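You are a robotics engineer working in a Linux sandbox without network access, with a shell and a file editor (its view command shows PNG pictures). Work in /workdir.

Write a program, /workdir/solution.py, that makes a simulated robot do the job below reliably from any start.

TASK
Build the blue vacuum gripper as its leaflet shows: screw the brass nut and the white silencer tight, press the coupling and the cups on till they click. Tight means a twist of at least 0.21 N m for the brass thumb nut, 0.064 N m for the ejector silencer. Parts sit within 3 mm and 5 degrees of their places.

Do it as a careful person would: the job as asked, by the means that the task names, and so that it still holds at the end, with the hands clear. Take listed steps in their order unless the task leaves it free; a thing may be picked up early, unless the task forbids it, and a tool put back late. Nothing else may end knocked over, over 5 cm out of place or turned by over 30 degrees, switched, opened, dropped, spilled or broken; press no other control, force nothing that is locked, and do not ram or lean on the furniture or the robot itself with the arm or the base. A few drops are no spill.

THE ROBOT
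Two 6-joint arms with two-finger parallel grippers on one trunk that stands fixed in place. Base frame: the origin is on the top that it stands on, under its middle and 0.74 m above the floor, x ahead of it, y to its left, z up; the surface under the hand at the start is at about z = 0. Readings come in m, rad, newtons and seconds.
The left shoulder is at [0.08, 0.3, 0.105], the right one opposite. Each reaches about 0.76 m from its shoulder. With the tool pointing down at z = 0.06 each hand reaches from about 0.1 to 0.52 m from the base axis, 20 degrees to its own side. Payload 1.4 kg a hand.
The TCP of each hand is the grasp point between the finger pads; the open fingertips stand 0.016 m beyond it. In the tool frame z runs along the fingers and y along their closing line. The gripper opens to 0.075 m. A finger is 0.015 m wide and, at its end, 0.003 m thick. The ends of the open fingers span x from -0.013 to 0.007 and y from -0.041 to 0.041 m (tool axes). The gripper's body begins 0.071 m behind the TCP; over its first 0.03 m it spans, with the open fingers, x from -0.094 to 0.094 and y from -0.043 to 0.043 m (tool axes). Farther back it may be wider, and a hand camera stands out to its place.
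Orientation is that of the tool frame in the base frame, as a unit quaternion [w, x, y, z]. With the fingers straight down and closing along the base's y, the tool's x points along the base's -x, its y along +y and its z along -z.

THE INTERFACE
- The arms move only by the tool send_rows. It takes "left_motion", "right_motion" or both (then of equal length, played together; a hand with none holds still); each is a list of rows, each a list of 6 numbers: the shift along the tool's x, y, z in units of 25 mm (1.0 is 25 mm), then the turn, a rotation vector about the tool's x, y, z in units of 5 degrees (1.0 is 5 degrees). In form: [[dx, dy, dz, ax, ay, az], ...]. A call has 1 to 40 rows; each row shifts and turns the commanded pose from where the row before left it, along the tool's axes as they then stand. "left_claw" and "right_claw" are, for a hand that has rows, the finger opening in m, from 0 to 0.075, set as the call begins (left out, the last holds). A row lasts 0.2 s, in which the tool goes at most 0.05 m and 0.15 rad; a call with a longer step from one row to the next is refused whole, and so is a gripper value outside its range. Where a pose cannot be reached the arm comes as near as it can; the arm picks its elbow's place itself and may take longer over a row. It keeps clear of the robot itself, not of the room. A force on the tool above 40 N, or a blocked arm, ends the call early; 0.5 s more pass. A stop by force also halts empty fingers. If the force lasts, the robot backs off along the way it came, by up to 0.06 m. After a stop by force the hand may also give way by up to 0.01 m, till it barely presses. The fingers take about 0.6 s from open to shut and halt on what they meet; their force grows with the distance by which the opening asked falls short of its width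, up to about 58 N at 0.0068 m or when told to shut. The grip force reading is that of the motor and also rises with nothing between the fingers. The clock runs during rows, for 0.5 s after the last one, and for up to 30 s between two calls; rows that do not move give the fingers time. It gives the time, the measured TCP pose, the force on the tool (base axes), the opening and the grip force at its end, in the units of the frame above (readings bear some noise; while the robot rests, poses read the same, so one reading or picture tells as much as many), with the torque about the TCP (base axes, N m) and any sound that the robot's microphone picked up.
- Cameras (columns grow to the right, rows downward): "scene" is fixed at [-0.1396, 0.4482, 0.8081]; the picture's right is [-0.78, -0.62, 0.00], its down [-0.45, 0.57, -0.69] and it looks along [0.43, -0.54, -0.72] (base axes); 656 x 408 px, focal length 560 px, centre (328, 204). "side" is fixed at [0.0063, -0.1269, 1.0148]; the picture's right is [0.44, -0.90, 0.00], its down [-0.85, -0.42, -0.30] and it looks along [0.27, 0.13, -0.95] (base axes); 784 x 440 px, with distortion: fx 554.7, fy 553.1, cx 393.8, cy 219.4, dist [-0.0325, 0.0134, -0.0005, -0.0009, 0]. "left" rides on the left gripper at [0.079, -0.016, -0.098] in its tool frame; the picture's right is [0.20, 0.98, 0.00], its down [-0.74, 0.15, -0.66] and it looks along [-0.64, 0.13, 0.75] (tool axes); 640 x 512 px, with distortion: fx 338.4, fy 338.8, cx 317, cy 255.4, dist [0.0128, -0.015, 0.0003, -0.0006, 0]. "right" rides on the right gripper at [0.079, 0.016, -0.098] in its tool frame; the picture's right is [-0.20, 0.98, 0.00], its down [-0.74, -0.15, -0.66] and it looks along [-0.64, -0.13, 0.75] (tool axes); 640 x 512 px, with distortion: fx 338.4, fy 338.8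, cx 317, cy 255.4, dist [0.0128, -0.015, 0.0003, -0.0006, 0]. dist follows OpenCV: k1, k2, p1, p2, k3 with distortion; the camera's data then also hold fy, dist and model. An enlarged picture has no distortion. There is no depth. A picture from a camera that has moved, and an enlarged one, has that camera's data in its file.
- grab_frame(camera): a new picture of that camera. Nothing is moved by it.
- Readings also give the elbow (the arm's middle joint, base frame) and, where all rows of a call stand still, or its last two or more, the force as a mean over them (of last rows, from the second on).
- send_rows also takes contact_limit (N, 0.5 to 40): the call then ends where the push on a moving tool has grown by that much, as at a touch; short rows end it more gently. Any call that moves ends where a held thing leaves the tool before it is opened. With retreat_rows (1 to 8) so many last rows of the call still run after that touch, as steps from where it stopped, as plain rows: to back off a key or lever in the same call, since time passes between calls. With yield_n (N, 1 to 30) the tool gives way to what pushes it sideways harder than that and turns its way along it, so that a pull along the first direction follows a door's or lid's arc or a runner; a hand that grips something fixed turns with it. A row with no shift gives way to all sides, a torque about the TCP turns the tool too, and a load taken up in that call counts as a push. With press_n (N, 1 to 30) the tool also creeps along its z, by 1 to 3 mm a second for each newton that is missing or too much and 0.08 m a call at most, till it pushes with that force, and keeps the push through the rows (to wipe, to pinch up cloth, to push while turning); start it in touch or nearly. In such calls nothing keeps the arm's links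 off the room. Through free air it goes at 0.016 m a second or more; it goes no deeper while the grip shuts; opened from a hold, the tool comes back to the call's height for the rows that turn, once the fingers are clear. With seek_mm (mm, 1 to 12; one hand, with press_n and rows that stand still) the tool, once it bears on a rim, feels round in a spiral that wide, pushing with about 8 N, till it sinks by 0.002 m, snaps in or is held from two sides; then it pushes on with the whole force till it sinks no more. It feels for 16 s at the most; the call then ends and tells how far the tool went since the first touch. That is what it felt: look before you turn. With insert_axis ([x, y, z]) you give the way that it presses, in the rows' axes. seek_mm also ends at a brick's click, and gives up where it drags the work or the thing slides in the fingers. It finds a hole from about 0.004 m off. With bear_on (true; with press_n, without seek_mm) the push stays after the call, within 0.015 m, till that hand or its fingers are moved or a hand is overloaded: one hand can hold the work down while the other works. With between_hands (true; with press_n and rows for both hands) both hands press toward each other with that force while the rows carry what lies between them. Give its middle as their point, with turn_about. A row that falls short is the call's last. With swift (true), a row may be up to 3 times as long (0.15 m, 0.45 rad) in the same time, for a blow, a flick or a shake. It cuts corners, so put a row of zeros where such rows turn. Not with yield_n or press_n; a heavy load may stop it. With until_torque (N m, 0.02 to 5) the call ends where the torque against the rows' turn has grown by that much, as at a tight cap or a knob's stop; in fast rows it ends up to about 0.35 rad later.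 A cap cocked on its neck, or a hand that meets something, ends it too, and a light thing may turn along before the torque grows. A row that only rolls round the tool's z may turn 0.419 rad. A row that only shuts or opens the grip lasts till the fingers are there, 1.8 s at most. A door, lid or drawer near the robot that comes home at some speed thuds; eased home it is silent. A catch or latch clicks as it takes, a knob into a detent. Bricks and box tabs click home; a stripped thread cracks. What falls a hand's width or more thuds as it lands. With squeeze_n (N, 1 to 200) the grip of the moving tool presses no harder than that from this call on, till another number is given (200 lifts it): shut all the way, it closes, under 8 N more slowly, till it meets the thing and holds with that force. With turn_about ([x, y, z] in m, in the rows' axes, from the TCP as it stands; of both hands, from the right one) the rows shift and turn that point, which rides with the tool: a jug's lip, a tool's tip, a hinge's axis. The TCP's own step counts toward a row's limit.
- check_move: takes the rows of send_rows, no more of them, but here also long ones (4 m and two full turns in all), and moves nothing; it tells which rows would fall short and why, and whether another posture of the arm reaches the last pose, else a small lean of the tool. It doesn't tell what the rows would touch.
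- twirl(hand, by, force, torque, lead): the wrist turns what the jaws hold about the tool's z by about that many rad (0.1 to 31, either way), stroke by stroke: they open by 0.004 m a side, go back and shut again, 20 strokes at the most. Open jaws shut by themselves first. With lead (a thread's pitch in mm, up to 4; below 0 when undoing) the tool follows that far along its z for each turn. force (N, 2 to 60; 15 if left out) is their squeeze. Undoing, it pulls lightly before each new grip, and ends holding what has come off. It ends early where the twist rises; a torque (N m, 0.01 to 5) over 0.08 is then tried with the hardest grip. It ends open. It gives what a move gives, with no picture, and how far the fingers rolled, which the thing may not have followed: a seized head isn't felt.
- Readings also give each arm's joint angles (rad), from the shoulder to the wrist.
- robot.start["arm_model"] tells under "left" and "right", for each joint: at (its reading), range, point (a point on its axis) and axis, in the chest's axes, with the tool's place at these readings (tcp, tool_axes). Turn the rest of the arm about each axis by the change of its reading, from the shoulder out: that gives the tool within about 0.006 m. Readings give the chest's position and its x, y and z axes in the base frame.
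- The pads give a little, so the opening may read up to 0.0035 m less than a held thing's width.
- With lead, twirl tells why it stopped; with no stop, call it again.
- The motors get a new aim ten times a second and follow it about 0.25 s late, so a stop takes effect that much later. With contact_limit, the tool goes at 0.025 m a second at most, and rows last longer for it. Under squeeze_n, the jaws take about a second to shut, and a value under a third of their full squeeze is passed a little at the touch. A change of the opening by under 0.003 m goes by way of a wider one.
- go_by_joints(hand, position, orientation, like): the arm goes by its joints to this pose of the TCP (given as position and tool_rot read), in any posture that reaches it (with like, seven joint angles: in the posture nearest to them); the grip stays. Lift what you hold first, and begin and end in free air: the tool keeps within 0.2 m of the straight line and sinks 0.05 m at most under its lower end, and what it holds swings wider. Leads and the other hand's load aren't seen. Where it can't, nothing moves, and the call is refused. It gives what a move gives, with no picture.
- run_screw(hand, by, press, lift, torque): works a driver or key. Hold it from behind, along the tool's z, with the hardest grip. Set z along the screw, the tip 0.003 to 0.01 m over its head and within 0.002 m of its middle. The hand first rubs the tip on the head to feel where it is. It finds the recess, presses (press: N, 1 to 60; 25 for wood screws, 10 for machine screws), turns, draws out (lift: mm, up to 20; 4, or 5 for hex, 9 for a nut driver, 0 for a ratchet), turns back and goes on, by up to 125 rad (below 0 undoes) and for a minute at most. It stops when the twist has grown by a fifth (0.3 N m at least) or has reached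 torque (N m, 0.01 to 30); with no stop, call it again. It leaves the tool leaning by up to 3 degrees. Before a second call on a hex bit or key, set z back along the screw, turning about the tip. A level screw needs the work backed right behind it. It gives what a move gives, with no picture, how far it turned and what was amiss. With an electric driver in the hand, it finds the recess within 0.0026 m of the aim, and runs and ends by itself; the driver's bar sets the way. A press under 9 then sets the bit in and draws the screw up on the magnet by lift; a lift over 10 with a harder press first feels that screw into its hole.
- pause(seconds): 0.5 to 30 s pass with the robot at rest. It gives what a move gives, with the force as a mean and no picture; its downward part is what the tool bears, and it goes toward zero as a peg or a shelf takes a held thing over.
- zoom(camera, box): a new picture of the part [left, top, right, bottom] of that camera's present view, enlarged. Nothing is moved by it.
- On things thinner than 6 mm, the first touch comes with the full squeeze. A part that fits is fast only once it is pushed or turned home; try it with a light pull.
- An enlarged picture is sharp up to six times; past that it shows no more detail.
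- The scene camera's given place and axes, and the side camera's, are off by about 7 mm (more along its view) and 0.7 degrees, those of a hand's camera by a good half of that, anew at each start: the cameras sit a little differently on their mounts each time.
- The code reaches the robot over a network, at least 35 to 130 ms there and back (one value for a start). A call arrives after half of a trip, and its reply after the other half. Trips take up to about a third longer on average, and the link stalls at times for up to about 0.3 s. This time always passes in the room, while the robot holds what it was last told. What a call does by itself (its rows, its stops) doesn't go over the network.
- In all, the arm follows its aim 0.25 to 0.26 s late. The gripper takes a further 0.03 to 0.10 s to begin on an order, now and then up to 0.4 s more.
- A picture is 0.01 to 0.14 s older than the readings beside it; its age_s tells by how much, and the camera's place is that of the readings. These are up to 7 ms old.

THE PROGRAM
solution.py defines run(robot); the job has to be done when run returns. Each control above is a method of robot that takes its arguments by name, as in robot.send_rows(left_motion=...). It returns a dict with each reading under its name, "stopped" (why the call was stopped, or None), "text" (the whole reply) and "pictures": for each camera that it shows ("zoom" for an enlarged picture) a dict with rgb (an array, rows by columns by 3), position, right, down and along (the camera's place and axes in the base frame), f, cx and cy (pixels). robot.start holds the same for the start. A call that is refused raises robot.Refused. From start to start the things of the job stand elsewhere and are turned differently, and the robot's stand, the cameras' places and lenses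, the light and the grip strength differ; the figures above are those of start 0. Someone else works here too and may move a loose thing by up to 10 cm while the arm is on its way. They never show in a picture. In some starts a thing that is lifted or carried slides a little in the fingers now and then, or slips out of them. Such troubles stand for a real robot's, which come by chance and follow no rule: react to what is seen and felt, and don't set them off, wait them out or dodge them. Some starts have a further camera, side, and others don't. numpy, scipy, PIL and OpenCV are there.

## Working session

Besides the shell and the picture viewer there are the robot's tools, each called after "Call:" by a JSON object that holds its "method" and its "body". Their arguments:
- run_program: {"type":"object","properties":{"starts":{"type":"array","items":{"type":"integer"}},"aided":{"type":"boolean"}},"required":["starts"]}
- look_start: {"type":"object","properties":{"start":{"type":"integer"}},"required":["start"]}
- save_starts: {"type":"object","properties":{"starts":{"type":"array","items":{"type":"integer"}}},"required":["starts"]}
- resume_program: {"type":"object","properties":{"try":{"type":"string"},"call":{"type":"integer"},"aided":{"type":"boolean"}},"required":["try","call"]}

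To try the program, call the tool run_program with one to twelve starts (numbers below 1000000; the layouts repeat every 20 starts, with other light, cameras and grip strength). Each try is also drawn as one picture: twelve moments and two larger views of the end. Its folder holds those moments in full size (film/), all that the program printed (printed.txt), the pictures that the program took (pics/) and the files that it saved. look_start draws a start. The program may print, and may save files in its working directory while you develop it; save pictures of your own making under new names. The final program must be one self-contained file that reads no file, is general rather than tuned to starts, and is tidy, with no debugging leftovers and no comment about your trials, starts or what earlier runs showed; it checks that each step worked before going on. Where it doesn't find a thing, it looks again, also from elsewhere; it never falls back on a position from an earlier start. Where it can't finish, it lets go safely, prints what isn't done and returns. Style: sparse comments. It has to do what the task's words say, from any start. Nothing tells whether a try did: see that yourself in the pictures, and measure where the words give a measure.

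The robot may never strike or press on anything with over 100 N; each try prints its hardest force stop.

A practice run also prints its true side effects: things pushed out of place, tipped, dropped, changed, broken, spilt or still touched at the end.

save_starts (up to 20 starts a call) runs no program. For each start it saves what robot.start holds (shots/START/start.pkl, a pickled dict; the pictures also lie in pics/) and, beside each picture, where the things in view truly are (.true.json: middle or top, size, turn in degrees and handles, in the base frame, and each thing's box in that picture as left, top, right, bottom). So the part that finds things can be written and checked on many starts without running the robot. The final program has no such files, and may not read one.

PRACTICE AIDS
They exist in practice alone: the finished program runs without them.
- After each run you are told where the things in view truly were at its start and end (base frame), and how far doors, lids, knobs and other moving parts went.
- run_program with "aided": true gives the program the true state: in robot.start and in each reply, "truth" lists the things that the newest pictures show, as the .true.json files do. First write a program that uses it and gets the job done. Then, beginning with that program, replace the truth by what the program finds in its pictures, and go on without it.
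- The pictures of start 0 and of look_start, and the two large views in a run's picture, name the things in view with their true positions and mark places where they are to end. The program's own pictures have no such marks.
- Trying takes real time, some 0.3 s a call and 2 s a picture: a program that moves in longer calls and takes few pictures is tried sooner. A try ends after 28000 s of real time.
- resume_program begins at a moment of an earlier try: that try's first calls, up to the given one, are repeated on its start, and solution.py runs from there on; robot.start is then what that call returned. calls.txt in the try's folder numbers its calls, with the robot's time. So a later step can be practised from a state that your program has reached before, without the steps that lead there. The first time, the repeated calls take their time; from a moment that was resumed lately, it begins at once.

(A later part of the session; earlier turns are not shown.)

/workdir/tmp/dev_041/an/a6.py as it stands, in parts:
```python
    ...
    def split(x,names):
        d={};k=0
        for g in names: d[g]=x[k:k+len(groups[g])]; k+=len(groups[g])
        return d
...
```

Call:
{"method": "run_program", "body": {"starts": [195,196,197,198,199,220,221,222,243,224,225,226]}}

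```text
start 195: the program ran to its end; ended at 731 s after 413 calls; force stops 0; side effects: none; picture: runs/042_start195/film.png
truly, at the start (base frame, m): cup stem middle [0.242, -0.112, 0.024], turned -27.0 degrees; cup stem middle [0.475, 0.187, 0.024], turned -116.0 degrees; cup stem middle [0.424, 0.038, 0.024], turned 85.0 degrees; cup stem middle [0.256, 0.042, 0.024], turned -87.0 degrees; clamp plate middle [0.349, -0.231, 0.005], turned 106.0 degrees; brass thumb nut middle [0.242, -0.265, 0.008], turned 27.0 degrees; ejector silencer middle [0.172, -0.163, 0.015], turned -51.0 degrees; hose coupling middle [0.144, -0.048, 0.012], turned 19.0 degrees; suction cup middle [0.22, 0.088, 0.012], turned -152.0 degrees; suction cup middle [0.461, 0.092, 0.012], turned 50.0 degrees; suction cup middle [0.443, -0.104, 0.012], turned 108.0 degrees; suction cup middle [0.383, -0.368, 0.012], turned -77.0 degrees; blue pump head middle [0.36, 0.32, 0.013], turned -90.0 degrees; inlet filter middle [0.465, 0.33, 0.02], turned -90.0 degrees; valve plate middle [0.36, 0.408, 0.005], turned -90.0 degrees; pump diaphragm middle [0.468, 0.405, 0.007], turned -90.0 degrees
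truly, at the end (base frame, m): cup stem middle [0.322, -0.1, 0.055], turned -27.0 degrees; cup stem middle [0.356, -0.01, 0.055], turned 33.0 degrees; cup stem middle [0.323, -0.01, 0.055], turned 85.0 degrees; cup stem middle [0.356, -0.1, 0.055], turned -117.0 degrees; clamp plate middle [0.339, -0.055, 0.053], turned -90.0 degrees; brass thumb nut middle [0.34, -0.055, 0.065], turned 83.0 degrees; ejector silencer middle [0.34, -0.141, 0.062], turned 23.0 degrees; hose coupling middle [0.34, 0.031, 0.059], turned 28.0 degrees; suction cup middle [0.356, -0.1, 0.083], turned 162.0 degrees; suction cup middle [0.322, -0.01, 0.083], turned 19.0 degrees; suction cup middle [0.322, -0.1, 0.083], turned 79.0 degrees; suction cup middle [0.356, -0.01, 0.083], turned -92.0 degrees; green lens middle [0.17, -0.455, 0.028], turned -90.0 degrees; black thumb nut middle [0.235, 0.408, 0.008], turned -90.0 degrees; red bulb middle [0.08, -0.455, 0.014], turned -90.0 degrees; black thumb nut middle [0.235, 0.465, 0.008], turned -90.0 degrees
The nut is tight at 0.68 N m.
The silencer is tight at 0.17 N m.
Setback with the coupling: the coupling is not where it was seen.
The gripper is built.

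start 196: the program ran to its end; ended at 664 s after 401 calls; force stops 0; side effects: none; picture: runs/042_start196/film.png
truly, at the start (base frame, m): cup stem middle [0.242, -0.117, 0.024], turned -112.0 degrees; cup stem middle [0.458, -0.151, 0.024], turned 20.0 degrees; cup stem middle [0.214, -0.171, 0.024], turned 23.0 degrees; cup stem middle [0.442, -0.047, 0.024], turned 40.0 degrees; clamp plate middle [0.387, -0.34, 0.005], turned -114.0 degrees; brass thumb nut middle [0.286, 0.003, 0.008], turned 81.0 degrees; ejector silencer middle [0.211, 0.075, 0.015], turned 50.0 degrees; hose coupling middle [0.192, -0.078, 0.012], turned -157.0 degrees; suction cup middle [0.281, -0.337, 0.012], turned -165.0 degrees; suction cup middle [0.478, 0.042, 0.012], turned -71.0 degrees; suction cup middle [0.194, -0.213, 0.012], turned -3.0 degrees; suction cup middle [0.148, -0.095, 0.012], turned -91.0 degrees; valve plate middle [0.36, 0.308, 0.005], turned -90.0 degrees; inlet filter middle [0.465, 0.23, 0.02], turned -90.0 degrees; pump diaphragm middle [0.468, 0.305, 0.007], turned -90.0 degrees; blue pump head middle [0.36, 0.22, 0.013], turned -90.0 degrees
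truly, at the end (base frame, m): cup stem middle [0.357, -0.2, 0.055], turned -143.0 degrees; cup stem middle [0.323, -0.11, 0.055], turned 123.0 degrees; cup stem middle [0.357, -0.11, 0.055], turned 7.0 degrees; cup stem middle [0.323, -0.2, 0.055], turned -171.0 degrees; clamp plate middle [0.339, -0.154, 0.053], turned -90.0 degrees; brass thumb nut middle [0.34, -0.155, 0.065], turned 99.0 degrees; ejector silencer middle [0.34, -0.241, 0.062], turned 92.0 degrees; hose coupling middle [0.34, -0.069, 0.059], turned 142.0 degrees; suction cup middle [0.357, -0.2, 0.083], turned -136.0 degrees; suction cup middle [0.357, -0.11, 0.083], turned -87.0 degrees; suction cup middle [0.323, -0.2, 0.083], turned 25.0 degrees; suction cup middle [0.323, -0.11, 0.083], turned -167.0 degrees; link pipe middle [0.235, 0.475, 0.013], turned -90.0 degrees; black thumb nut middle [0.235, 0.365, 0.008], turned -90.0 degrees; green lens middle [0.17, -0.555, 0.028], turned -90.0 degrees; black thumb nut middle [0.235, 0.308, 0.008], turned -90.0 degrees
The nut is tight at 0.54 N m.
The silencer is tight at 0.20 N m.
The gripper is built.

start 197: the program ran to its end; ended at 721 s after 417 calls; force stops 0; side effects: none; picture: runs/042_start197/film.png
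truly, at the start (base frame, m): cup stem middle [0.262, 0.076, 0.024], turned 65.0 degrees; cup stem middle [0.106, -0.023, 0.024], turned 8.0 degrees; cup stem middle [0.248, 0.033, 0.024], turned 154.0 degrees; cup stem middle [0.249, -0.079, 0.024], turned -107.0 degrees; clamp plate middle [0.331, -0.257, 0.005], turned -71.0 degrees; brass thumb nut middle [0.236, 0.128, 0.008], turned -122.0 degrees; ejector silencer middle [0.304, 0.111, 0.015], turned -34.0 degrees; hose coupling middle [0.181, -0.238, 0.012], turned 170.0 degrees; suction cup middle [0.431, 0.056, 0.012], turned -46.0 degrees; suction cup middle [0.18, -0.117, 0.012], turned -169.0 degrees; suction cup middle [0.161, -0.058, 0.012], turned 95.0 degrees; suction cup middle [0.408, -0.197, 0.012], turned -116.0 degrees; blue pump head middle [0.36, 0.32, 0.013], turned -90.0 degrees; inlet filter middle [0.465, 0.33, 0.02], turned -90.0 degrees; valve plate middle [0.36, 0.408, 0.005], turned -90.0 degrees; pump diaphragm middle [0.468, 0.405, 0.007], turned -90.0 degrees
truly, at the end (base frame, m): cup stem middle [0.324, -0.01, 0.055], turned 137.0 degrees; cup stem middle [0.357, -0.01, 0.055], turned -128.0 degrees; cup stem middle [0.357, -0.1, 0.055], turned 151.0 degrees; cup stem middle [0.323, -0.1, 0.055], turned 162.0 degrees; clamp plate middle [0.34, -0.054, 0.053], turned 89.0 degrees; brass thumb nut middle [0.34, -0.055, 0.065], turned -21.0 degrees; ejector silencer middle [0.339, -0.141, 0.062], turned -96.0 degrees; hose coupling middle [0.341, 0.031, 0.059], turned 124.0 degrees; suction cup middle [0.323, -0.01, 0.083], turned -47.0 degrees; suction cup middle [0.357, -0.1, 0.083], turned 114.0 degrees; suction cup middle [0.357, -0.01, 0.083], turned 49.0 degrees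; suction cup middle [0.323, -0.1, 0.083], turned -146.0 degrees; green lens middle [0.17, -0.455, 0.028], turned -90.0 degrees; red bulb middle [0.08, -0.455, 0.014], turned -90.0 degrees; black thumb nut middle [0.235, 0.465, 0.008], turned -90.0 degrees; terminal housing middle [0.11, -0.545, 0.026], turned -90.0 degrees
The nut is tight at 0.64 N m.
The silencer is tight at 0.21 N m.
The gripper is built.

start 198: the program ran to its end; ended at 724 s after 422 calls; force stops 0; side effects: none; picture: runs/042_start198/film.png
truly, at the start (base frame, m): cup stem middle [0.227, 0.12, 0.024], turned 49.0 degrees; cup stem middle [0.403, -0.027, 0.024], turned 148.0 degrees; cup stem middle [0.327, 0.213, 0.024], turned -104.0 degrees; cup stem middle [0.171, -0.062, 0.024], turned 120.0 degrees; clamp plate middle [0.305, -0.294, 0.005], turned -21.0 degrees; brass thumb nut middle [0.136, -0.22, 0.008], turned 71.0 degrees; ejector silencer middle [0.275, 0.155, 0.015], turned -134.0 degrees; hose coupling middle [0.436, -0.357, 0.012], turned 84.0 degrees; suction cup middle [0.087, -0.098, 0.012], turned 73.0 degrees; suction cup middle [0.141, -0.013, 0.012], turned -26.0 degrees; suction cup middle [0.419, -0.212, 0.012], turned -144.0 degrees; suction cup middle [0.151, -0.16, 0.012], turned 100.0 degrees; inlet filter middle [0.415, 0.28, 0.02], turned -90.0 degrees; pump diaphragm middle [0.418, 0.355, 0.007], turned -90.0 degrees; blue pump head middle [0.31, 0.27, 0.013], turned -90.0 degrees; valve plate middle [0.31, 0.358, 0.005], turned -90.0 degrees
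truly, at the end (base frame, m): cup stem middle [0.273, -0.06, 0.055], turned -42.0 degrees; cup stem middle [0.307, -0.06, 0.055], turned 87.0 degrees; cup stem middle [0.272, -0.15, 0.055], turned 150.0 degrees; cup stem middle [0.306, -0.15, 0.055], turned 89.0 degrees; clamp plate middle [0.289, -0.104, 0.053], turned 90.0 degrees; brass thumb nut middle [0.29, -0.105, 0.065], turned -67.0 degrees; ejector silencer middle [0.289, -0.191, 0.062], turned 147.0 degrees; hose coupling middle [0.29, -0.019, 0.059], turned 171.0 degrees; suction cup middle [0.273, -0.06, 0.083], turned 28.0 degrees; suction cup middle [0.306, -0.15, 0.083], turned -101.0 degrees; suction cup middle [0.272, -0.15, 0.083], turned 169.0 degrees; suction cup middle [0.307, -0.06, 0.083], turned 100.0 degrees; green lens middle [0.12, -0.505, 0.028], turned -90.0 degrees; black thumb nut middle [0.185, 0.358, 0.008], turned -90.0 degrees; link pipe middle [0.185, 0.525, 0.013], turned -90.0 degrees; pump drive middle [0.29, 0.525, 0.05], turned -90.0 degrees
Setback with the plate: the right arm was stopped: stopped in row 12 (right hand): the held thing left the tool; the commanded pose is now the measured one.
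The nut is tight at 0.76 N m.
The silencer is tight at 0.30 N m.
The gripper is built.

start 199: the program ran to its end; ended at 697 s after 421 calls; force stops 0; side effects: none; picture: runs/042_start199/film.png
truly, at the start (base frame, m): cup stem middle [0.227, -0.093, 0.024], turned -37.0 degrees; cup stem middle [0.195, 0.018, 0.024], turned -139.0 degrees; cup stem middle [0.426, -0.28, 0.024], turned 133.0 degrees; cup stem middle [0.448, 0.103, 0.024], turned -95.0 degrees; clamp plate middle [0.384, -0.424, 0.005], turned -11.0 degrees; brass thumb nut middle [0.184, -0.254, 0.008], turned -148.0 degrees; ejector silencer middle [0.209, -0.187, 0.015], turned 107.0 degrees; hose coupling middle [0.134, -0.252, 0.012], turned 37.0 degrees; suction cup middle [0.377, -0.313, 0.012], turned -153.0 degrees; suction cup middle [0.279, 0.004, 0.012], turned 54.0 degrees; suction cup middle [0.164, -0.034, 0.012], turned 98.0 degrees; suction cup middle [0.472, -0.05, 0.012], turned -7.0 degrees; valve plate middle [0.36, 0.308, 0.005], turned -90.0 degrees; pump diaphragm middle [0.468, 0.305, 0.007], turned -90.0 degrees; inlet filter middle [0.465, 0.23, 0.02], turned -90.0 degrees; blue pump head middle [0.36, 0.22, 0.013], turned -90.0 degrees
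truly, at the end (base frame, m): cup stem middle [0.357, -0.2, 0.055], turned -67.0 degrees; cup stem middle [0.323, -0.11, 0.055], turned -123.0 degrees; cup stem middle [0.357, -0.11, 0.055], turned 148.0 degrees; cup stem middle [0.323, -0.2, 0.055], turned -140.0 degrees; clamp plate middle [0.339, -0.155, 0.053], turned 90.0 degrees; brass thumb nut middle [0.34, -0.155, 0.065], turned -52.0 degrees; ejector silencer middle [0.34, -0.241, 0.062], turned 174.0 degrees; hose coupling middle [0.34, -0.069, 0.059], turned -157.0 degrees; suction cup middle [0.323, -0.2, 0.083], turned -136.0 degrees; suction cup middle [0.323, -0.11, 0.083], turned 9.0 degrees; suction cup middle [0.357, -0.11, 0.083], turned 8.0 degrees; suction cup middle [0.357, -0.2, 0.083], turned -126.0 degrees; green lens middle [0.17, -0.555, 0.028], turned -90.0 degrees; black thumb nut middle [0.235, 0.365, 0.008], turned -90.0 degrees; red bulb middle [0.08, -0.555, 0.014], turned -90.0 degrees; black thumb nut middle [0.235, 0.308, 0.008], turned -90.0 degrees
The nut is tight at 0.37 N m.
The silencer is tight at 0.19 N m.
Setback with the coupling: the coupling is not home.
The gripper is built.

start 220: the program ran to its end; ended at 695 s after 403 calls; force stops 0; side effects: none; picture: runs/042_start220/film.png
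truly, at the start (base frame, m): cup stem middle [0.329, 0.22, 0.024], turned -32.0 degrees; cup stem middle [0.233, 0.092, 0.024], turned 35.0 degrees; cup stem middle [0.248, 0.187, 0.024], turned -68.0 degrees; cup stem middle [0.238, 0.01, 0.024], turned 177.0 degrees; clamp plate middle [0.411, -0.278, 0.005], turned -31.0 degrees; brass thumb nut middle [0.128, 0.021, 0.008], turned 23.0 degrees; ejector silencer middle [0.252, -0.095, 0.015], turned -82.0 degrees; hose coupling middle [0.294, -0.238, 0.012], turned 178.0 degrees; suction cup middle [0.437, -0.023, 0.012], turned 27.0 degrees; suction cup middle [0.463, -0.087, 0.012], turned 170.0 degrees; suction cup middle [0.154, -0.104, 0.012], turned 117.0 degrees; suction cup middle [0.466, -0.143, 0.012], turned -65.0 degrees; blue pump head middle [0.36, 0.32, 0.013], turned -90.0 degrees; inlet filter middle [0.465, 0.33, 0.02], turned -90.0 degrees; valve plate middle [0.36, 0.408, 0.005], turned -90.0 degrees; pump diaphragm middle [0.468, 0.405, 0.007], turned -90.0 degrees
truly, at the end (base frame, m): cup stem middle [0.357, -0.1, 0.055], turned -61.0 degrees; cup stem middle [0.323, -0.01, 0.055], turned 125.0 degrees; cup stem middle [0.357, -0.01, 0.055], turned 22.0 degrees; cup stem middle [0.323, -0.1, 0.055], turned 147.0 degrees; clamp plate middle [0.34, -0.054, 0.053], turned 90.0 degrees; brass thumb nut middle [0.34, -0.055, 0.065], turned 23.0 degrees; ejector silencer middle [0.34, -0.141, 0.062], turned -69.0 degrees; hose coupling middle [0.34, 0.031, 0.059], turned 103.0 degrees; suction cup middle [0.323, -0.1, 0.083], turned 132.0 degrees; suction cup middle [0.357, -0.1, 0.083], turned 36.0 degrees; suction cup middle [0.357, -0.01, 0.083], turned 72.0 degrees; suction cup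 middle [0.323, -0.01, 0.083], turned 176.0 degrees; green lens middle [0.17, -0.455, 0.028], turned -90.0 degrees; red bulb middle [0.08, -0.455, 0.014], turned -90.0 degrees; black thumb nut middle [0.235, 0.465, 0.008], turned -90.0 degrees; black thumb nut middle [0.235, 0.408, 0.008], turned -90.0 degrees
The nut is tight at 0.71 N m.
The silencer is tight at 0.15 N m.
The gripper is built.

start 221: the program ran to its end; ended at 688 s after 399 calls; force stops 0; side effects: none; picture: runs/042_start221/film.png
truly, at the start (base frame, m): cup stem middle [0.205, -0.112, 0.024], turned 174.0 degrees; cup stem middle [0.436, -0.037, 0.024], turned -81.0 degrees; cup stem middle [0.208, -0.061, 0.024], turned 56.0 degrees; cup stem middle [0.257, -0.055, 0.024], turned 90.0 degrees; clamp plate middle [0.379, -0.27, 0.005], turned 1.0 degrees; brass thumb nut middle [0.339, -0.192, 0.008], turned -87.0 degrees; ejector silencer middle [0.127, 0.049, 0.015], turned 127.0 degrees; hose coupling middle [0.449, 0.016, 0.012], turned -44.0 degrees; suction cup middle [0.199, 0.045, 0.012], turned -56.0 degrees; suction cup middle [0.315, 0.243, 0.012], turned 94.0 degrees; suction cup middle [0.346, -0.342, 0.012], turned -74.0 degrees; suction cup middle [0.307, 0.076, 0.012], turned -100.0 degrees; blue pump head middle [0.36, 0.32, 0.013], turned -90.0 degrees; inlet filter middle [0.465, 0.33, 0.02], turned -90.0 degrees; valve plate middle [0.36, 0.408, 0.005], turned -90.0 degrees; pump diaphragm middle [0.468, 0.405, 0.007], turned -90.0 degrees
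truly, at the end (base frame, m): cup stem middle [0.357, -0.01, 0.055], turned 84.0 degrees; cup stem middle [0.357, -0.1, 0.055], turned 172.0 degrees; cup stem middle [0.323, -0.01, 0.055], turned -21.0 degrees; cup stem middle [0.323, -0.1, 0.055], turned 74.0 degrees; clamp plate middle [0.339, -0.054, 0.053], turned 90.0 degrees; brass thumb nut middle [0.34, -0.055, 0.065], turned 50.0 degrees; ejector silencer middle [0.34, -0.141, 0.062], turned 148.0 degrees; hose coupling middle [0.34, 0.031, 0.059], turned -134.0 degrees; suction cup middle [0.356, -0.1, 0.083], turned -116.0 degrees; suction cup middle [0.357, -0.01, 0.083], turned 138.0 degrees; suction cup middle [0.323, -0.01, 0.083], turned 60.0 degrees; suction cup middle [0.323, -0.1, 0.083], turned -176.0 degrees; green lens middle [0.17, -0.455, 0.028], turned -90.0 degrees; red bulb middle [0.08, -0.455, 0.014], turned -90.0 degrees; black thumb nut middle [0.235, 0.408, 0.008], turned -90.0 degrees; black thumb nut middle [0.235, 0.465, 0.008], turned -90.0 degrees
The nut is tight at 0.55 N m.
The silencer is tight at 0.20 N m.
The gripper is built.

start 222: the program ran to its end; ended at 723 s after 414 calls; force stops 0; side effects: none; picture: runs/042_start222/film.png
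truly, at the start (base frame, m): cup stem middle [0.255, 0.024, 0.024], turned 11.0 degrees; cup stem middle [0.419, -0.21, 0.024], turned 85.0 degrees; cup stem middle [0.165, 0.063, 0.024], turned -93.0 degrees; cup stem middle [0.228, 0.067, 0.024], turned -43.0 degrees; clamp plate middle [0.344, -0.261, 0.005], turned 72.0 degrees; brass thumb nut middle [0.147, -0.196, 0.008], turned 41.0 degrees; ejector silencer middle [0.125, -0.014, 0.015], turned 90.0 degrees; hose coupling middle [0.472, -0.247, 0.012], turned -95.0 degrees; suction cup middle [0.298, 0.178, 0.012], turned 39.0 degrees; suction cup middle [0.454, -0.12, 0.012], turned -171.0 degrees; suction cup middle [0.235, -0.077, 0.012], turned -151.0 degrees; suction cup middle [0.54, -0.258, 0.012], turned -173.0 degrees; blue pump head middle [0.36, 0.32, 0.013], turned -90.0 degrees; inlet filter middle [0.465, 0.33, 0.02], turned -90.0 degrees; valve plate middle [0.36, 0.408, 0.005], turned -90.0 degrees; pump diaphragm middle [0.468, 0.405, 0.007], turned -90.0 degrees
truly, at the end (base frame, m): cup stem middle [0.357, -0.1, 0.055], turned -20.0 degrees; cup stem middle [0.323, -0.01, 0.055], turned -170.0 degrees; cup stem middle [0.357, -0.01, 0.055], turned 11.0 degrees; cup stem middle [0.322, -0.1, 0.055], turned -89.0 degrees; clamp plate middle [0.339, -0.054, 0.053], turned 90.0 degrees; brass thumb nut middle [0.34, -0.055, 0.065], turned 134.0 degrees; ejector silencer middle [0.339, -0.141, 0.062], turned 126.0 degrees; hose coupling middle [0.34, 0.031, 0.059], turned 100.0 degrees; suction cup middle [0.357, -0.01, 0.083], turned 53.0 degrees; suction cup middle [0.323, -0.01, 0.083], turned -126.0 degrees; suction cup middle [0.322, -0.1, 0.083], turned -167.0 degrees; suction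 cup middle [0.357, -0.1, 0.083], turned 124.0 degrees; green lens middle [0.17, -0.455, 0.028], turned -90.0 degrees; red bulb middle [0.08, -0.455, 0.014], turned -90.0 degrees; terminal housing middle [0.11, -0.545, 0.026], turned -90.0 degrees; top cover middle [0.21, -0.555, 0.008], turned -90.0 degrees
Setback with the nut: the nut is not where it was seen.
The nut is tight at 0.61 N m.
The silencer is tight at 0.28 N m.
The gripper is built.

start 243: the program ran to its end; ended at 903 s after 511 calls; force stops 0; side effects: none; picture: runs/042_start243/film.png
truly, at the start (base frame, m): cup stem middle [0.13, -0.19, 0.024], turned -62.0 degrees; cup stem middle [0.032, -0.147, 0.008], turned 58.0 degrees; cup stem middle [0.432, 0.094, 0.024], turned -82.0 degrees; cup stem middle [0.103, 0.02, 0.024], turned 150.0 degrees; clamp plate middle [0.209, -0.394, 0.005], turned -8.0 degrees; brass thumb nut middle [0.244, 0.125, 0.008], turned 97.0 degrees; ejector silencer middle [0.386, 0.038, 0.015], turned 167.0 degrees; hose coupling middle [0.136, -0.104, 0.012], turned -157.0 degrees; suction cup middle [0.345, 0.149, 0.012], turned -79.0 degrees; suction cup middle [0.17, 0.066, 0.012], turned 150.0 degrees; suction cup middle [0.199, -0.315, 0.012], turned -143.0 degrees; suction cup middle [0.274, -0.321, 0.012], turned 39.0 degrees; pump diaphragm middle [0.368, 0.305, 0.007], turned -90.0 degrees; inlet filter middle [0.365, 0.23, 0.02], turned -90.0 degrees; vacuum gripper leaflet middle [0.491, -0.216, 0.133], turned -89.0 degrees; valve plate middle [0.26, 0.308, 0.005], turned -90.0 degrees
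truly, at the end (base frame, m): cup stem middle [0.257, -0.2, 0.055], turned -46.0 degrees; cup stem middle [0.223, -0.2, 0.055], turned 57.0 degrees; cup stem middle [0.223, -0.11, 0.055], turned 159.0 degrees; cup stem middle [0.257, -0.11, 0.055], turned 105.0 degrees; clamp plate middle [0.239, -0.155, 0.053], turned 90.0 degrees; brass thumb nut middle [0.24, -0.155, 0.065], turned 8.0 degrees; ejector silencer middle [0.24, -0.241, 0.062], turned 157.0 degrees; hose coupling middle [0.24, -0.069, 0.059], turned -173.0 degrees; suction cup middle [0.223, -0.2, 0.083], turned -168.0 degrees; suction cup middle [0.257, -0.11, 0.083], turned 90.0 degrees; suction cup middle [0.223, -0.11, 0.083], turned -52.0 degrees; suction cup middle [0.257, -0.2, 0.083], turned 70.0 degrees; link pipe middle [0.135, 0.475, 0.013], turned -90.0 degrees; pump drive middle [0.24, 0.475, 0.05], turned -90.0 degrees; black thumb nut middle [0.135, 0.365, 0.008], turned -90.0 degrees; green lens middle [0.07, -0.555, 0.028], turned -90.0 degrees
Setback with the stem: the stem is not where it was seen.
Setback with the stem: the stem cannot be fitted as it is held.
The nut is tight at 0.59 N m.
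The silencer is tight at 0.21 N m.
The gripper is built.

start 224: the program ran to its end; ended at 673 s after 393 calls; force stops 0; side effects: none; picture: runs/042_start224/film.png
truly, at the start (base frame, m): cup stem middle [0.463, 0.123, 0.024], turned 160.0 degrees; cup stem middle [0.27, 0.088, 0.024], turned 68.0 degrees; cup stem middle [0.18, -0.216, 0.024], turned -136.0 degrees; cup stem middle [0.48, -0.063, 0.024], turned -135.0 degrees; clamp plate middle [0.332, -0.426, 0.005], turned -45.0 degrees; brass thumb nut middle [0.16, -0.133, 0.008], turned 108.0 degrees; ejector silencer middle [0.312, -0.022, 0.015], turned 55.0 degrees; hose coupling middle [0.441, -0.038, 0.012], turned 92.0 degrees; suction cup middle [0.222, -0.154, 0.012], turned -169.0 degrees; suction cup middle [0.437, -0.305, 0.012], turned -57.0 degrees; suction cup middle [0.454, -0.21, 0.012], turned -137.0 degrees; suction cup middle [0.186, -0.025, 0.012], turned -95.0 degrees; valve plate middle [0.36, 0.308, 0.005], turned -90.0 degrees; inlet filter middle [0.465, 0.23, 0.02], turned -90.0 degrees; pump diaphragm middle [0.468, 0.305, 0.007], turned -90.0 degrees; blue pump head middle [0.36, 0.22, 0.013], turned -90.0 degrees
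truly, at the end (base frame, m): cup stem middle [0.323, -0.2, 0.055], turned 115.0 degrees; cup stem middle [0.357, -0.11, 0.055], turned -67.0 degrees; cup stem middle [0.323, -0.11, 0.055], turned -90.0 degrees; cup stem middle [0.357, -0.2, 0.055], turned 90.0 degrees; clamp plate middle [0.339, -0.156, 0.053], turned 90.0 degrees; brass thumb nut middle [0.34, -0.155, 0.065], turned 119.0 degrees; ejector silencer middle [0.34, -0.241, 0.062], turned 91.0 degrees; hose coupling middle [0.34, -0.069, 0.059], turned -163.0 degrees; suction cup middle [0.323, -0.2, 0.083], turned 161.0 degrees; suction cup middle [0.323, -0.11, 0.083], turned -71.0 degrees; suction cup middle [0.357, -0.2, 0.083], turned 163.0 degrees; suction cup middle [0.357, -0.11, 0.083], turned 176.0 degrees; link pipe middle [0.235, 0.475, 0.013], turned -90.0 degrees; green lens middle [0.17, -0.555, 0.028], turned -90.0 degrees; black thumb nut middle [0.235, 0.365, 0.008], turned -90.0 degrees; red bulb middle [0.08, -0.555, 0.014], turned -90.0 degrees
The nut is tight at 0.54 N m.
The silencer is tight at 0.18 N m.
The gripper is built.

start 225: the program ran to its end; ended at 756 s after 421 calls; force stops 0; side effects: none; picture: runs/042_start225/film.png
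truly, at the start (base frame, m): cup stem middle [0.297, 0.108, 0.024], turned -174.0 degrees; cup stem middle [0.308, -0.211, 0.024], turned 110.0 degrees; cup stem middle [0.19, -0.048, 0.024], turned -176.0 degrees; cup stem middle [0.387, 0.223, 0.024], turned -35.0 degrees; clamp plate middle [0.461, -0.349, 0.005], turned -94.0 degrees; brass thumb nut middle [0.223, -0.263, 0.008], turned 86.0 degrees; ejector silencer middle [0.153, -0.069, 0.015], turned 112.0 degrees; hose coupling middle [0.314, -0.263, 0.012], turned -174.0 degrees; suction cup middle [0.234, -0.003, 0.012], turned 101.0 degrees; suction cup middle [0.466, -0.019, 0.012], turned 9.0 degrees; suction cup middle [0.372, -0.208, 0.012], turned 5.0 degrees; suction cup middle [0.129, -0.167, 0.012], turned 71.0 degrees; blue pump head middle [0.36, 0.32, 0.013], turned -90.0 degrees; inlet filter middle [0.465, 0.33, 0.02], turned -90.0 degrees; valve plate middle [0.36, 0.408, 0.005], turned -90.0 degrees; pump diaphragm middle [0.468, 0.405, 0.007], turned -90.0 degrees
truly, at the end (base frame, m): cup stem middle [0.323, -0.01, 0.055], turned 141.0 degrees; cup stem middle [0.357, -0.1, 0.055], turned -175.0 degrees; cup stem middle [0.323, -0.1, 0.055], turned 169.0 degrees; cup stem middle [0.357, -0.01, 0.055], turned -124.0 degrees; clamp plate middle [0.34, -0.055, 0.053], turned -90.0 degrees; brass thumb nut middle [0.34, -0.055, 0.065], turned 180.0 degrees; ejector silencer middle [0.34, -0.141, 0.062], turned 148.0 degrees; hose coupling middle [0.34, 0.031, 0.059], turned -24.0 degrees; suction cup middle [0.323, -0.1, 0.083], turned 11.0 degrees; suction cup middle [0.323, -0.01, 0.083], turned 160.0 degrees; suction cup middle [0.357, -0.01, 0.083], turned 154.0 degrees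; suction cup middle [0.357, -0.1, 0.083], turned 11.0 degrees; green lens middle [0.17, -0.455, 0.028], turned -90.0 degrees; black thumb nut middle [0.235, 0.408, 0.008], turned -90.0 degrees; red bulb middle [0.08, -0.455, 0.014], turned -90.0 degrees; black thumb nut middle [0.235, 0.465, 0.008], turned -90.0 degrees
The nut is tight at 0.62 N m.
The silencer is tight at 0.13 N m.
The gripper is built.

start 226: the program ran to its end; ended at 715 s after 410 calls; force stops 0; side effects: none; picture: runs/042_start226/film.png
truly, at the start (base frame, m): cup stem middle [0.18, -0.017, 0.024], turned -132.0 degrees; cup stem middle [0.209, 0.11, 0.024], turned 84.0 degrees; cup stem middle [0.292, 0.16, 0.024], turned -66.0 degrees; cup stem middle [0.182, -0.09, 0.024], turned -40.0 degrees; clamp plate middle [0.236, -0.344, 0.005], turned 150.0 degrees; brass thumb nut middle [0.078, -0.167, 0.008], turned 103.0 degrees; ejector silencer middle [0.201, -0.205, 0.015], turned 33.0 degrees; hose coupling middle [0.41, -0.096, 0.012], turned 16.0 degrees; suction cup middle [0.407, 0.05, 0.012], turned -54.0 degrees; suction cup middle [0.192, -0.142, 0.012], turned 161.0 degrees; suction cup middle [0.123, -0.044, 0.012], turned -127.0 degrees; suction cup middle [0.386, -0.336, 0.012], turned -172.0 degrees; inlet filter middle [0.415, 0.28, 0.02], turned -90.0 degrees; pump diaphragm middle [0.418, 0.355, 0.007], turned -90.0 degrees; blue pump head middle [0.31, 0.27, 0.013], turned -90.0 degrees; valve plate middle [0.31, 0.358, 0.005], turned -90.0 degrees
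truly, at the end (base frame, m): cup stem middle [0.307, -0.06, 0.055], turned -147.0 degrees; cup stem middle [0.273, -0.15, 0.055], turned 129.0 degrees; cup stem middle [0.307, -0.15, 0.055], turned -110.0 degrees; cup stem middle [0.273, -0.06, 0.055], turned -56.0 degrees; clamp plate middle [0.291, -0.104, 0.053], turned -90.0 degrees; brass thumb nut middle [0.29, -0.105, 0.065], turned 134.0 degrees; ejector silencer middle [0.29, -0.191, 0.062], turned 39.0 degrees; hose coupling middle [0.29, -0.019, 0.059], turned -13.0 degrees; suction cup middle [0.273, -0.06, 0.083], turned 36.0 degrees; suction cup middle [0.273, -0.15, 0.083], turned 116.0 degrees; suction cup middle [0.307, -0.15, 0.083], turned 173.0 degrees; suction cup middle [0.307, -0.06, 0.083], turned -125.0 degrees; black thumb nut middle [0.185, 0.415, 0.008], turned -90.0 degrees; green lens middle [0.12, -0.505, 0.028], turned -90.0 degrees; black thumb nut middle [0.185, 0.358, 0.008], turned -90.0 degrees; pump drive middle [0.29, 0.525, 0.05], turned -90.0 degrees
The nut is tight at 0.64 N m.
The silencer is tight at 0.19 N m.
The gripper is built.
```

```bash
cd /workdir && cp solution.py tmp/sol_042_final.py && rm -rf tmp/dev_042 && cp -r dev tmp/dev_042; ls runs/042_start199 runs/042_start199/film | tr '\n' ' '; ls runs/042_start199/pics | wc -l; ls runs/042_start199/pics | tail -3; sed -n '290,292p' runs/042_start199/calls.txt | cut -c1-200; grep -ciE "snap|click" runs/042_start199/calls.txt
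```

```text
runs/042_start199: calls.txt film film.png pics printed.txt solution.py  runs/042_start199/film: 00_0s.png 01_25s.png 02_66s.png 03_90s.png 04_116s.png 05_167s.png 06_212s.png 07_300s.png 08_374s.png 09_462s.png 10_639s.png 11_697s.png 208
463_zoom.png
469_zoom.json
469_zoom.png
290 506.2 s zoom
291 508.3 s send_rows
292 510.1 s send_rows
0
```

View /workdir/runs/042_start199/film.png

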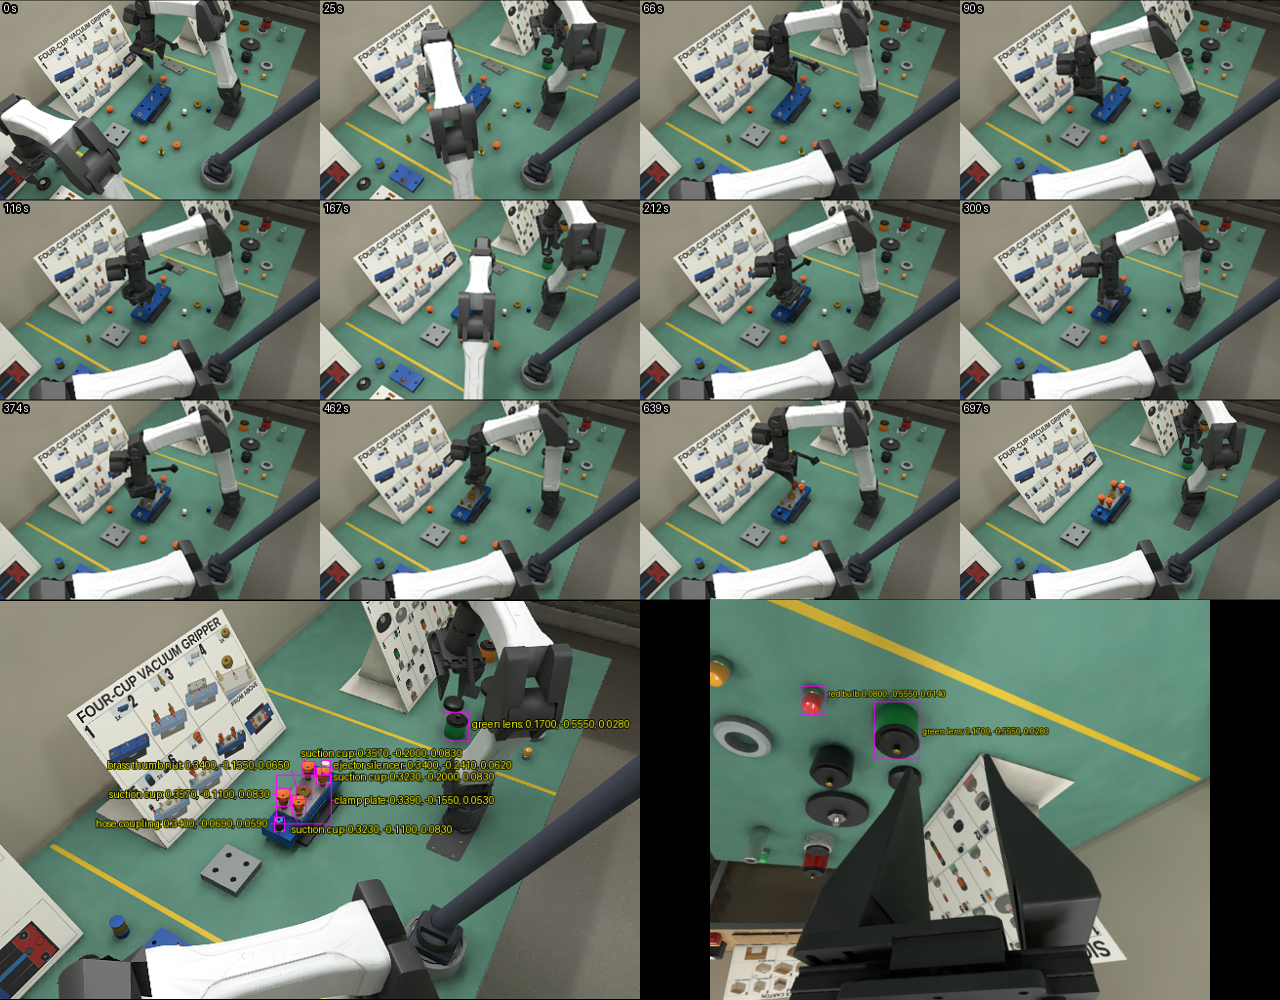

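```bash
cd /workdir && python - <<'P'
import glob,cv2,numpy as np
fs=[f for f in sorted(glob.glob('runs/042_start243/pics/*.png')) if 'scene' not in f and 'side' not in f]
n=[int(f.split('/')[-1][:3]) for f in fs]
sel=[f for f,k in zip(fs,n) if 135<=k<=275][:40]
ims=[]
for f in sel:
    im=cv2.resize(cv2.imread(f),(240,192),interpolation=3); cv2.putText(im,f.split('/')[-1][:3],(2,16),0,0.6,(255,0,255),2); ims.append(im)
while len(ims)%8: ims.append(0*ims[0])
cv2.imwrite('/tmp/v.png',np.vstack([np.hstack(ims[k:k+8]) for k in range(0,len(ims),8)]))
P
cmp solution.py runs/042_start243/solution.py && echo same
```

```text
same
```

View /tmp/v.png

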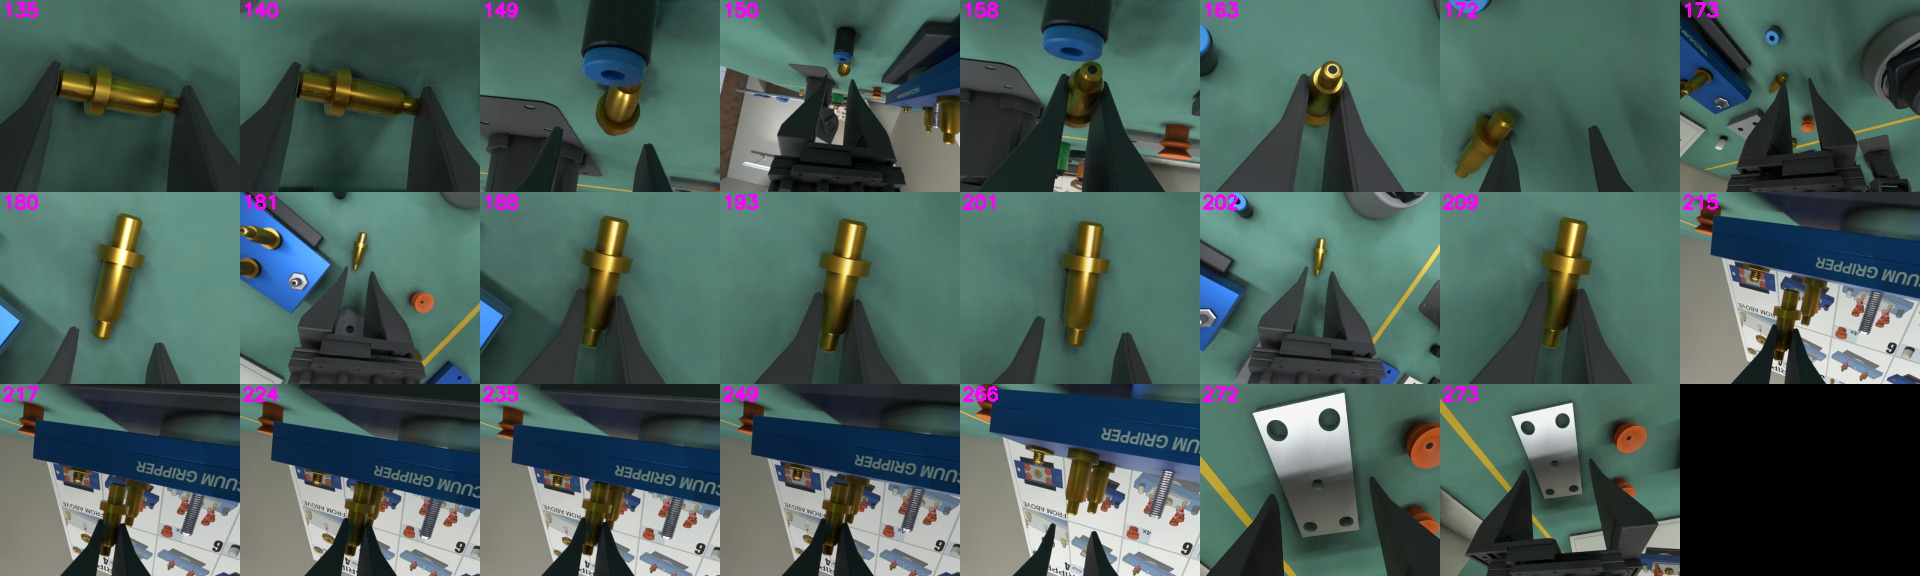

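```bash
cd /workdir && cmp solution.py tmp/sol_042_final.py && echo identical && python -m py_compile solution.py && wc -l solution.py && grep -nE "open\(|pickle|imwrite|\.save\(|truth|np\.load" solution.py; grep -nE "^(import|from) " solution.py; grep -n "#" solution.py | head -80
```

```text
identical
2163 solution.py
1022:    def open(self, opening):
1805:        arm.open(plan.opening)
1844:        arm.open(max(arm.width, span(arm.held.name, arm.held.pose)) + 10 * MM)
2077:            arm.open(kind.opening)
2123:                arm.open(PART[arm.held.name].opening)
2:from dataclasses import dataclass, replace
3:from functools import partial
4:from itertools import product
6:import cv2
7:import numpy as np
8:from scipy.spatial import ConvexHull
9:from scipy.spatial.transform import Rotation
20:# ---------------------------------------------------------------- frames (most take stacks too)
127:# ---------------------------------------------------------------- shapes
303:# The body and what stands around it, in the frame of the middle of the body's top.
319:BACK = Thing('back', box((-400, -35), (-130, 130), (0, 600)), frame())  # no arm reaches round the pole
322:# ---------------------------------------------------------------- seeing
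676:        facing = abs(unit(view.eye - pose[:3, 3]) @ pose[:3, 2]) > 0.3  # edge on, any two lines would do
689:# ---------------------------------------------------------------- arms
692:FRICTION = np.array([4, 10, 8, 7, 7, 6]) * 1e-3  # how far each motor trails its aim, rad
693:STIFFNESS = np.array([80, 80, 80, 10, 10, 10.0])  # N m for each rad that a motor is off its aim
694:PLAY = np.array([1.7, 0.7, 0.3, 0.6, 1.2, 0.5]) * 1e-3  # how far each link trails its motor, rad
695:SAG = np.array([0, 13.3, -8.1, 103, 90, 0]) * 1e-3  # rad for each kg m that a joint bears
697:# What is unknown at each start: joint offsets, the arm's footing, the camera's seat.
701:PAD = np.array([0.7, 0, 9]) * MM  # the middle of the pads' ends, in the tool frame
702:TIP = np.array([7, 0, 16.4]) * MM  # the square corner of the shut fingers
719:# The robot keeps its hands, as it reads them, out of these.
754:        self.drag = np.zeros(6)  # which way friction holds each joint back, -1 to 1
758:        self.held = None  # a Thing, in the tool frame
760:    # -- geometry
837:        floor = np.r_[np.zeros(16), np.full(len(points) - 8, -4 * MM)]  # fingers and load may skim the mat
856:    # -- calibration
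901:    # -- moving
1050:# ---------------------------------------------------------------- the bench
1052:SURE = 4.0  # the score of a part that has been fitted in an enlarged picture
1082:        self.fitted = []  # parts on the body, in its frame
1083:        self.started = None  # a part that is on its mate, but not yet known to be home
1085:        self.fallen = False  # the plate may lie anyhow
1087:        self.places = self.doubt = None  # places on the mat, and how much each still needs a look
1107:    # -- moving about
1183:    # -- finding the body
1258:    # -- finding the parts
1402:# ---------------------------------------------------------------- the parts
1409:        self.seats = frame(np.array(seats) * MM)  # where its foot ends up on the body
1410:        self.grip, self.width = grip * MM, width * MM  # the height on it where the pads close, and its width there
1412:        self.entry = entry * MM  # how far over its seat it first meets its mate
1413:        self.caught = caught * MM  # lower than this, it has found its way in
1414:        self.tilt = tilt * DEG  # how far the hand may lean at the seat
1415:        self.topple = topple * DEG  # how far it may lean when let go on the mat
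1417:        self.rough = rough * MM  # how closely its edges can be fitted
1418:        self.wobble = wobble * DEG  # how far it may lean toward a pad
1419:        self.hold = frame(PAD) @ spun(np.pi, SIDEWAYS) @ frame(-UP * self.grip)  # in an upright hand
1437:PECKS = [[(0, 0), (0, 0), (1.2, 0), (-1.2, 0)], SPIRAL[:8], SPIRAL[8:15], SPIRAL[15:]]  # mm, with a look between
1498:    release: np.ndarray = None  # where the part is let go on the mat, if it can't go straight to a seat
1499:    rest: np.ndarray = None  # and how it then lies
1500:    pull: np.ndarray = None  # how far it is dragged, if it can't be lifted
1509:        self.barred = []  # plans whose grip the arm could not get to
1734:# ---------------------------------------------------------------- the job
1738:    # -- taking a part
1804:            arm.move(grasp, touching=True)  # the part is still on the mat: put back what was taken instead
1840:    # -- setting a part down
1875:    # -- fitting a part
1905:                if max(kind.caught, rim - 4 * MM) < miss[2] < rim - 0.8 * MM:  # on the lip: stir it in
1928:        return miss[2] < 1 * MM and self.started is not None  # it may have clicked before this grip
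2035:    # -- screwing
2092:    # -- the whole
```

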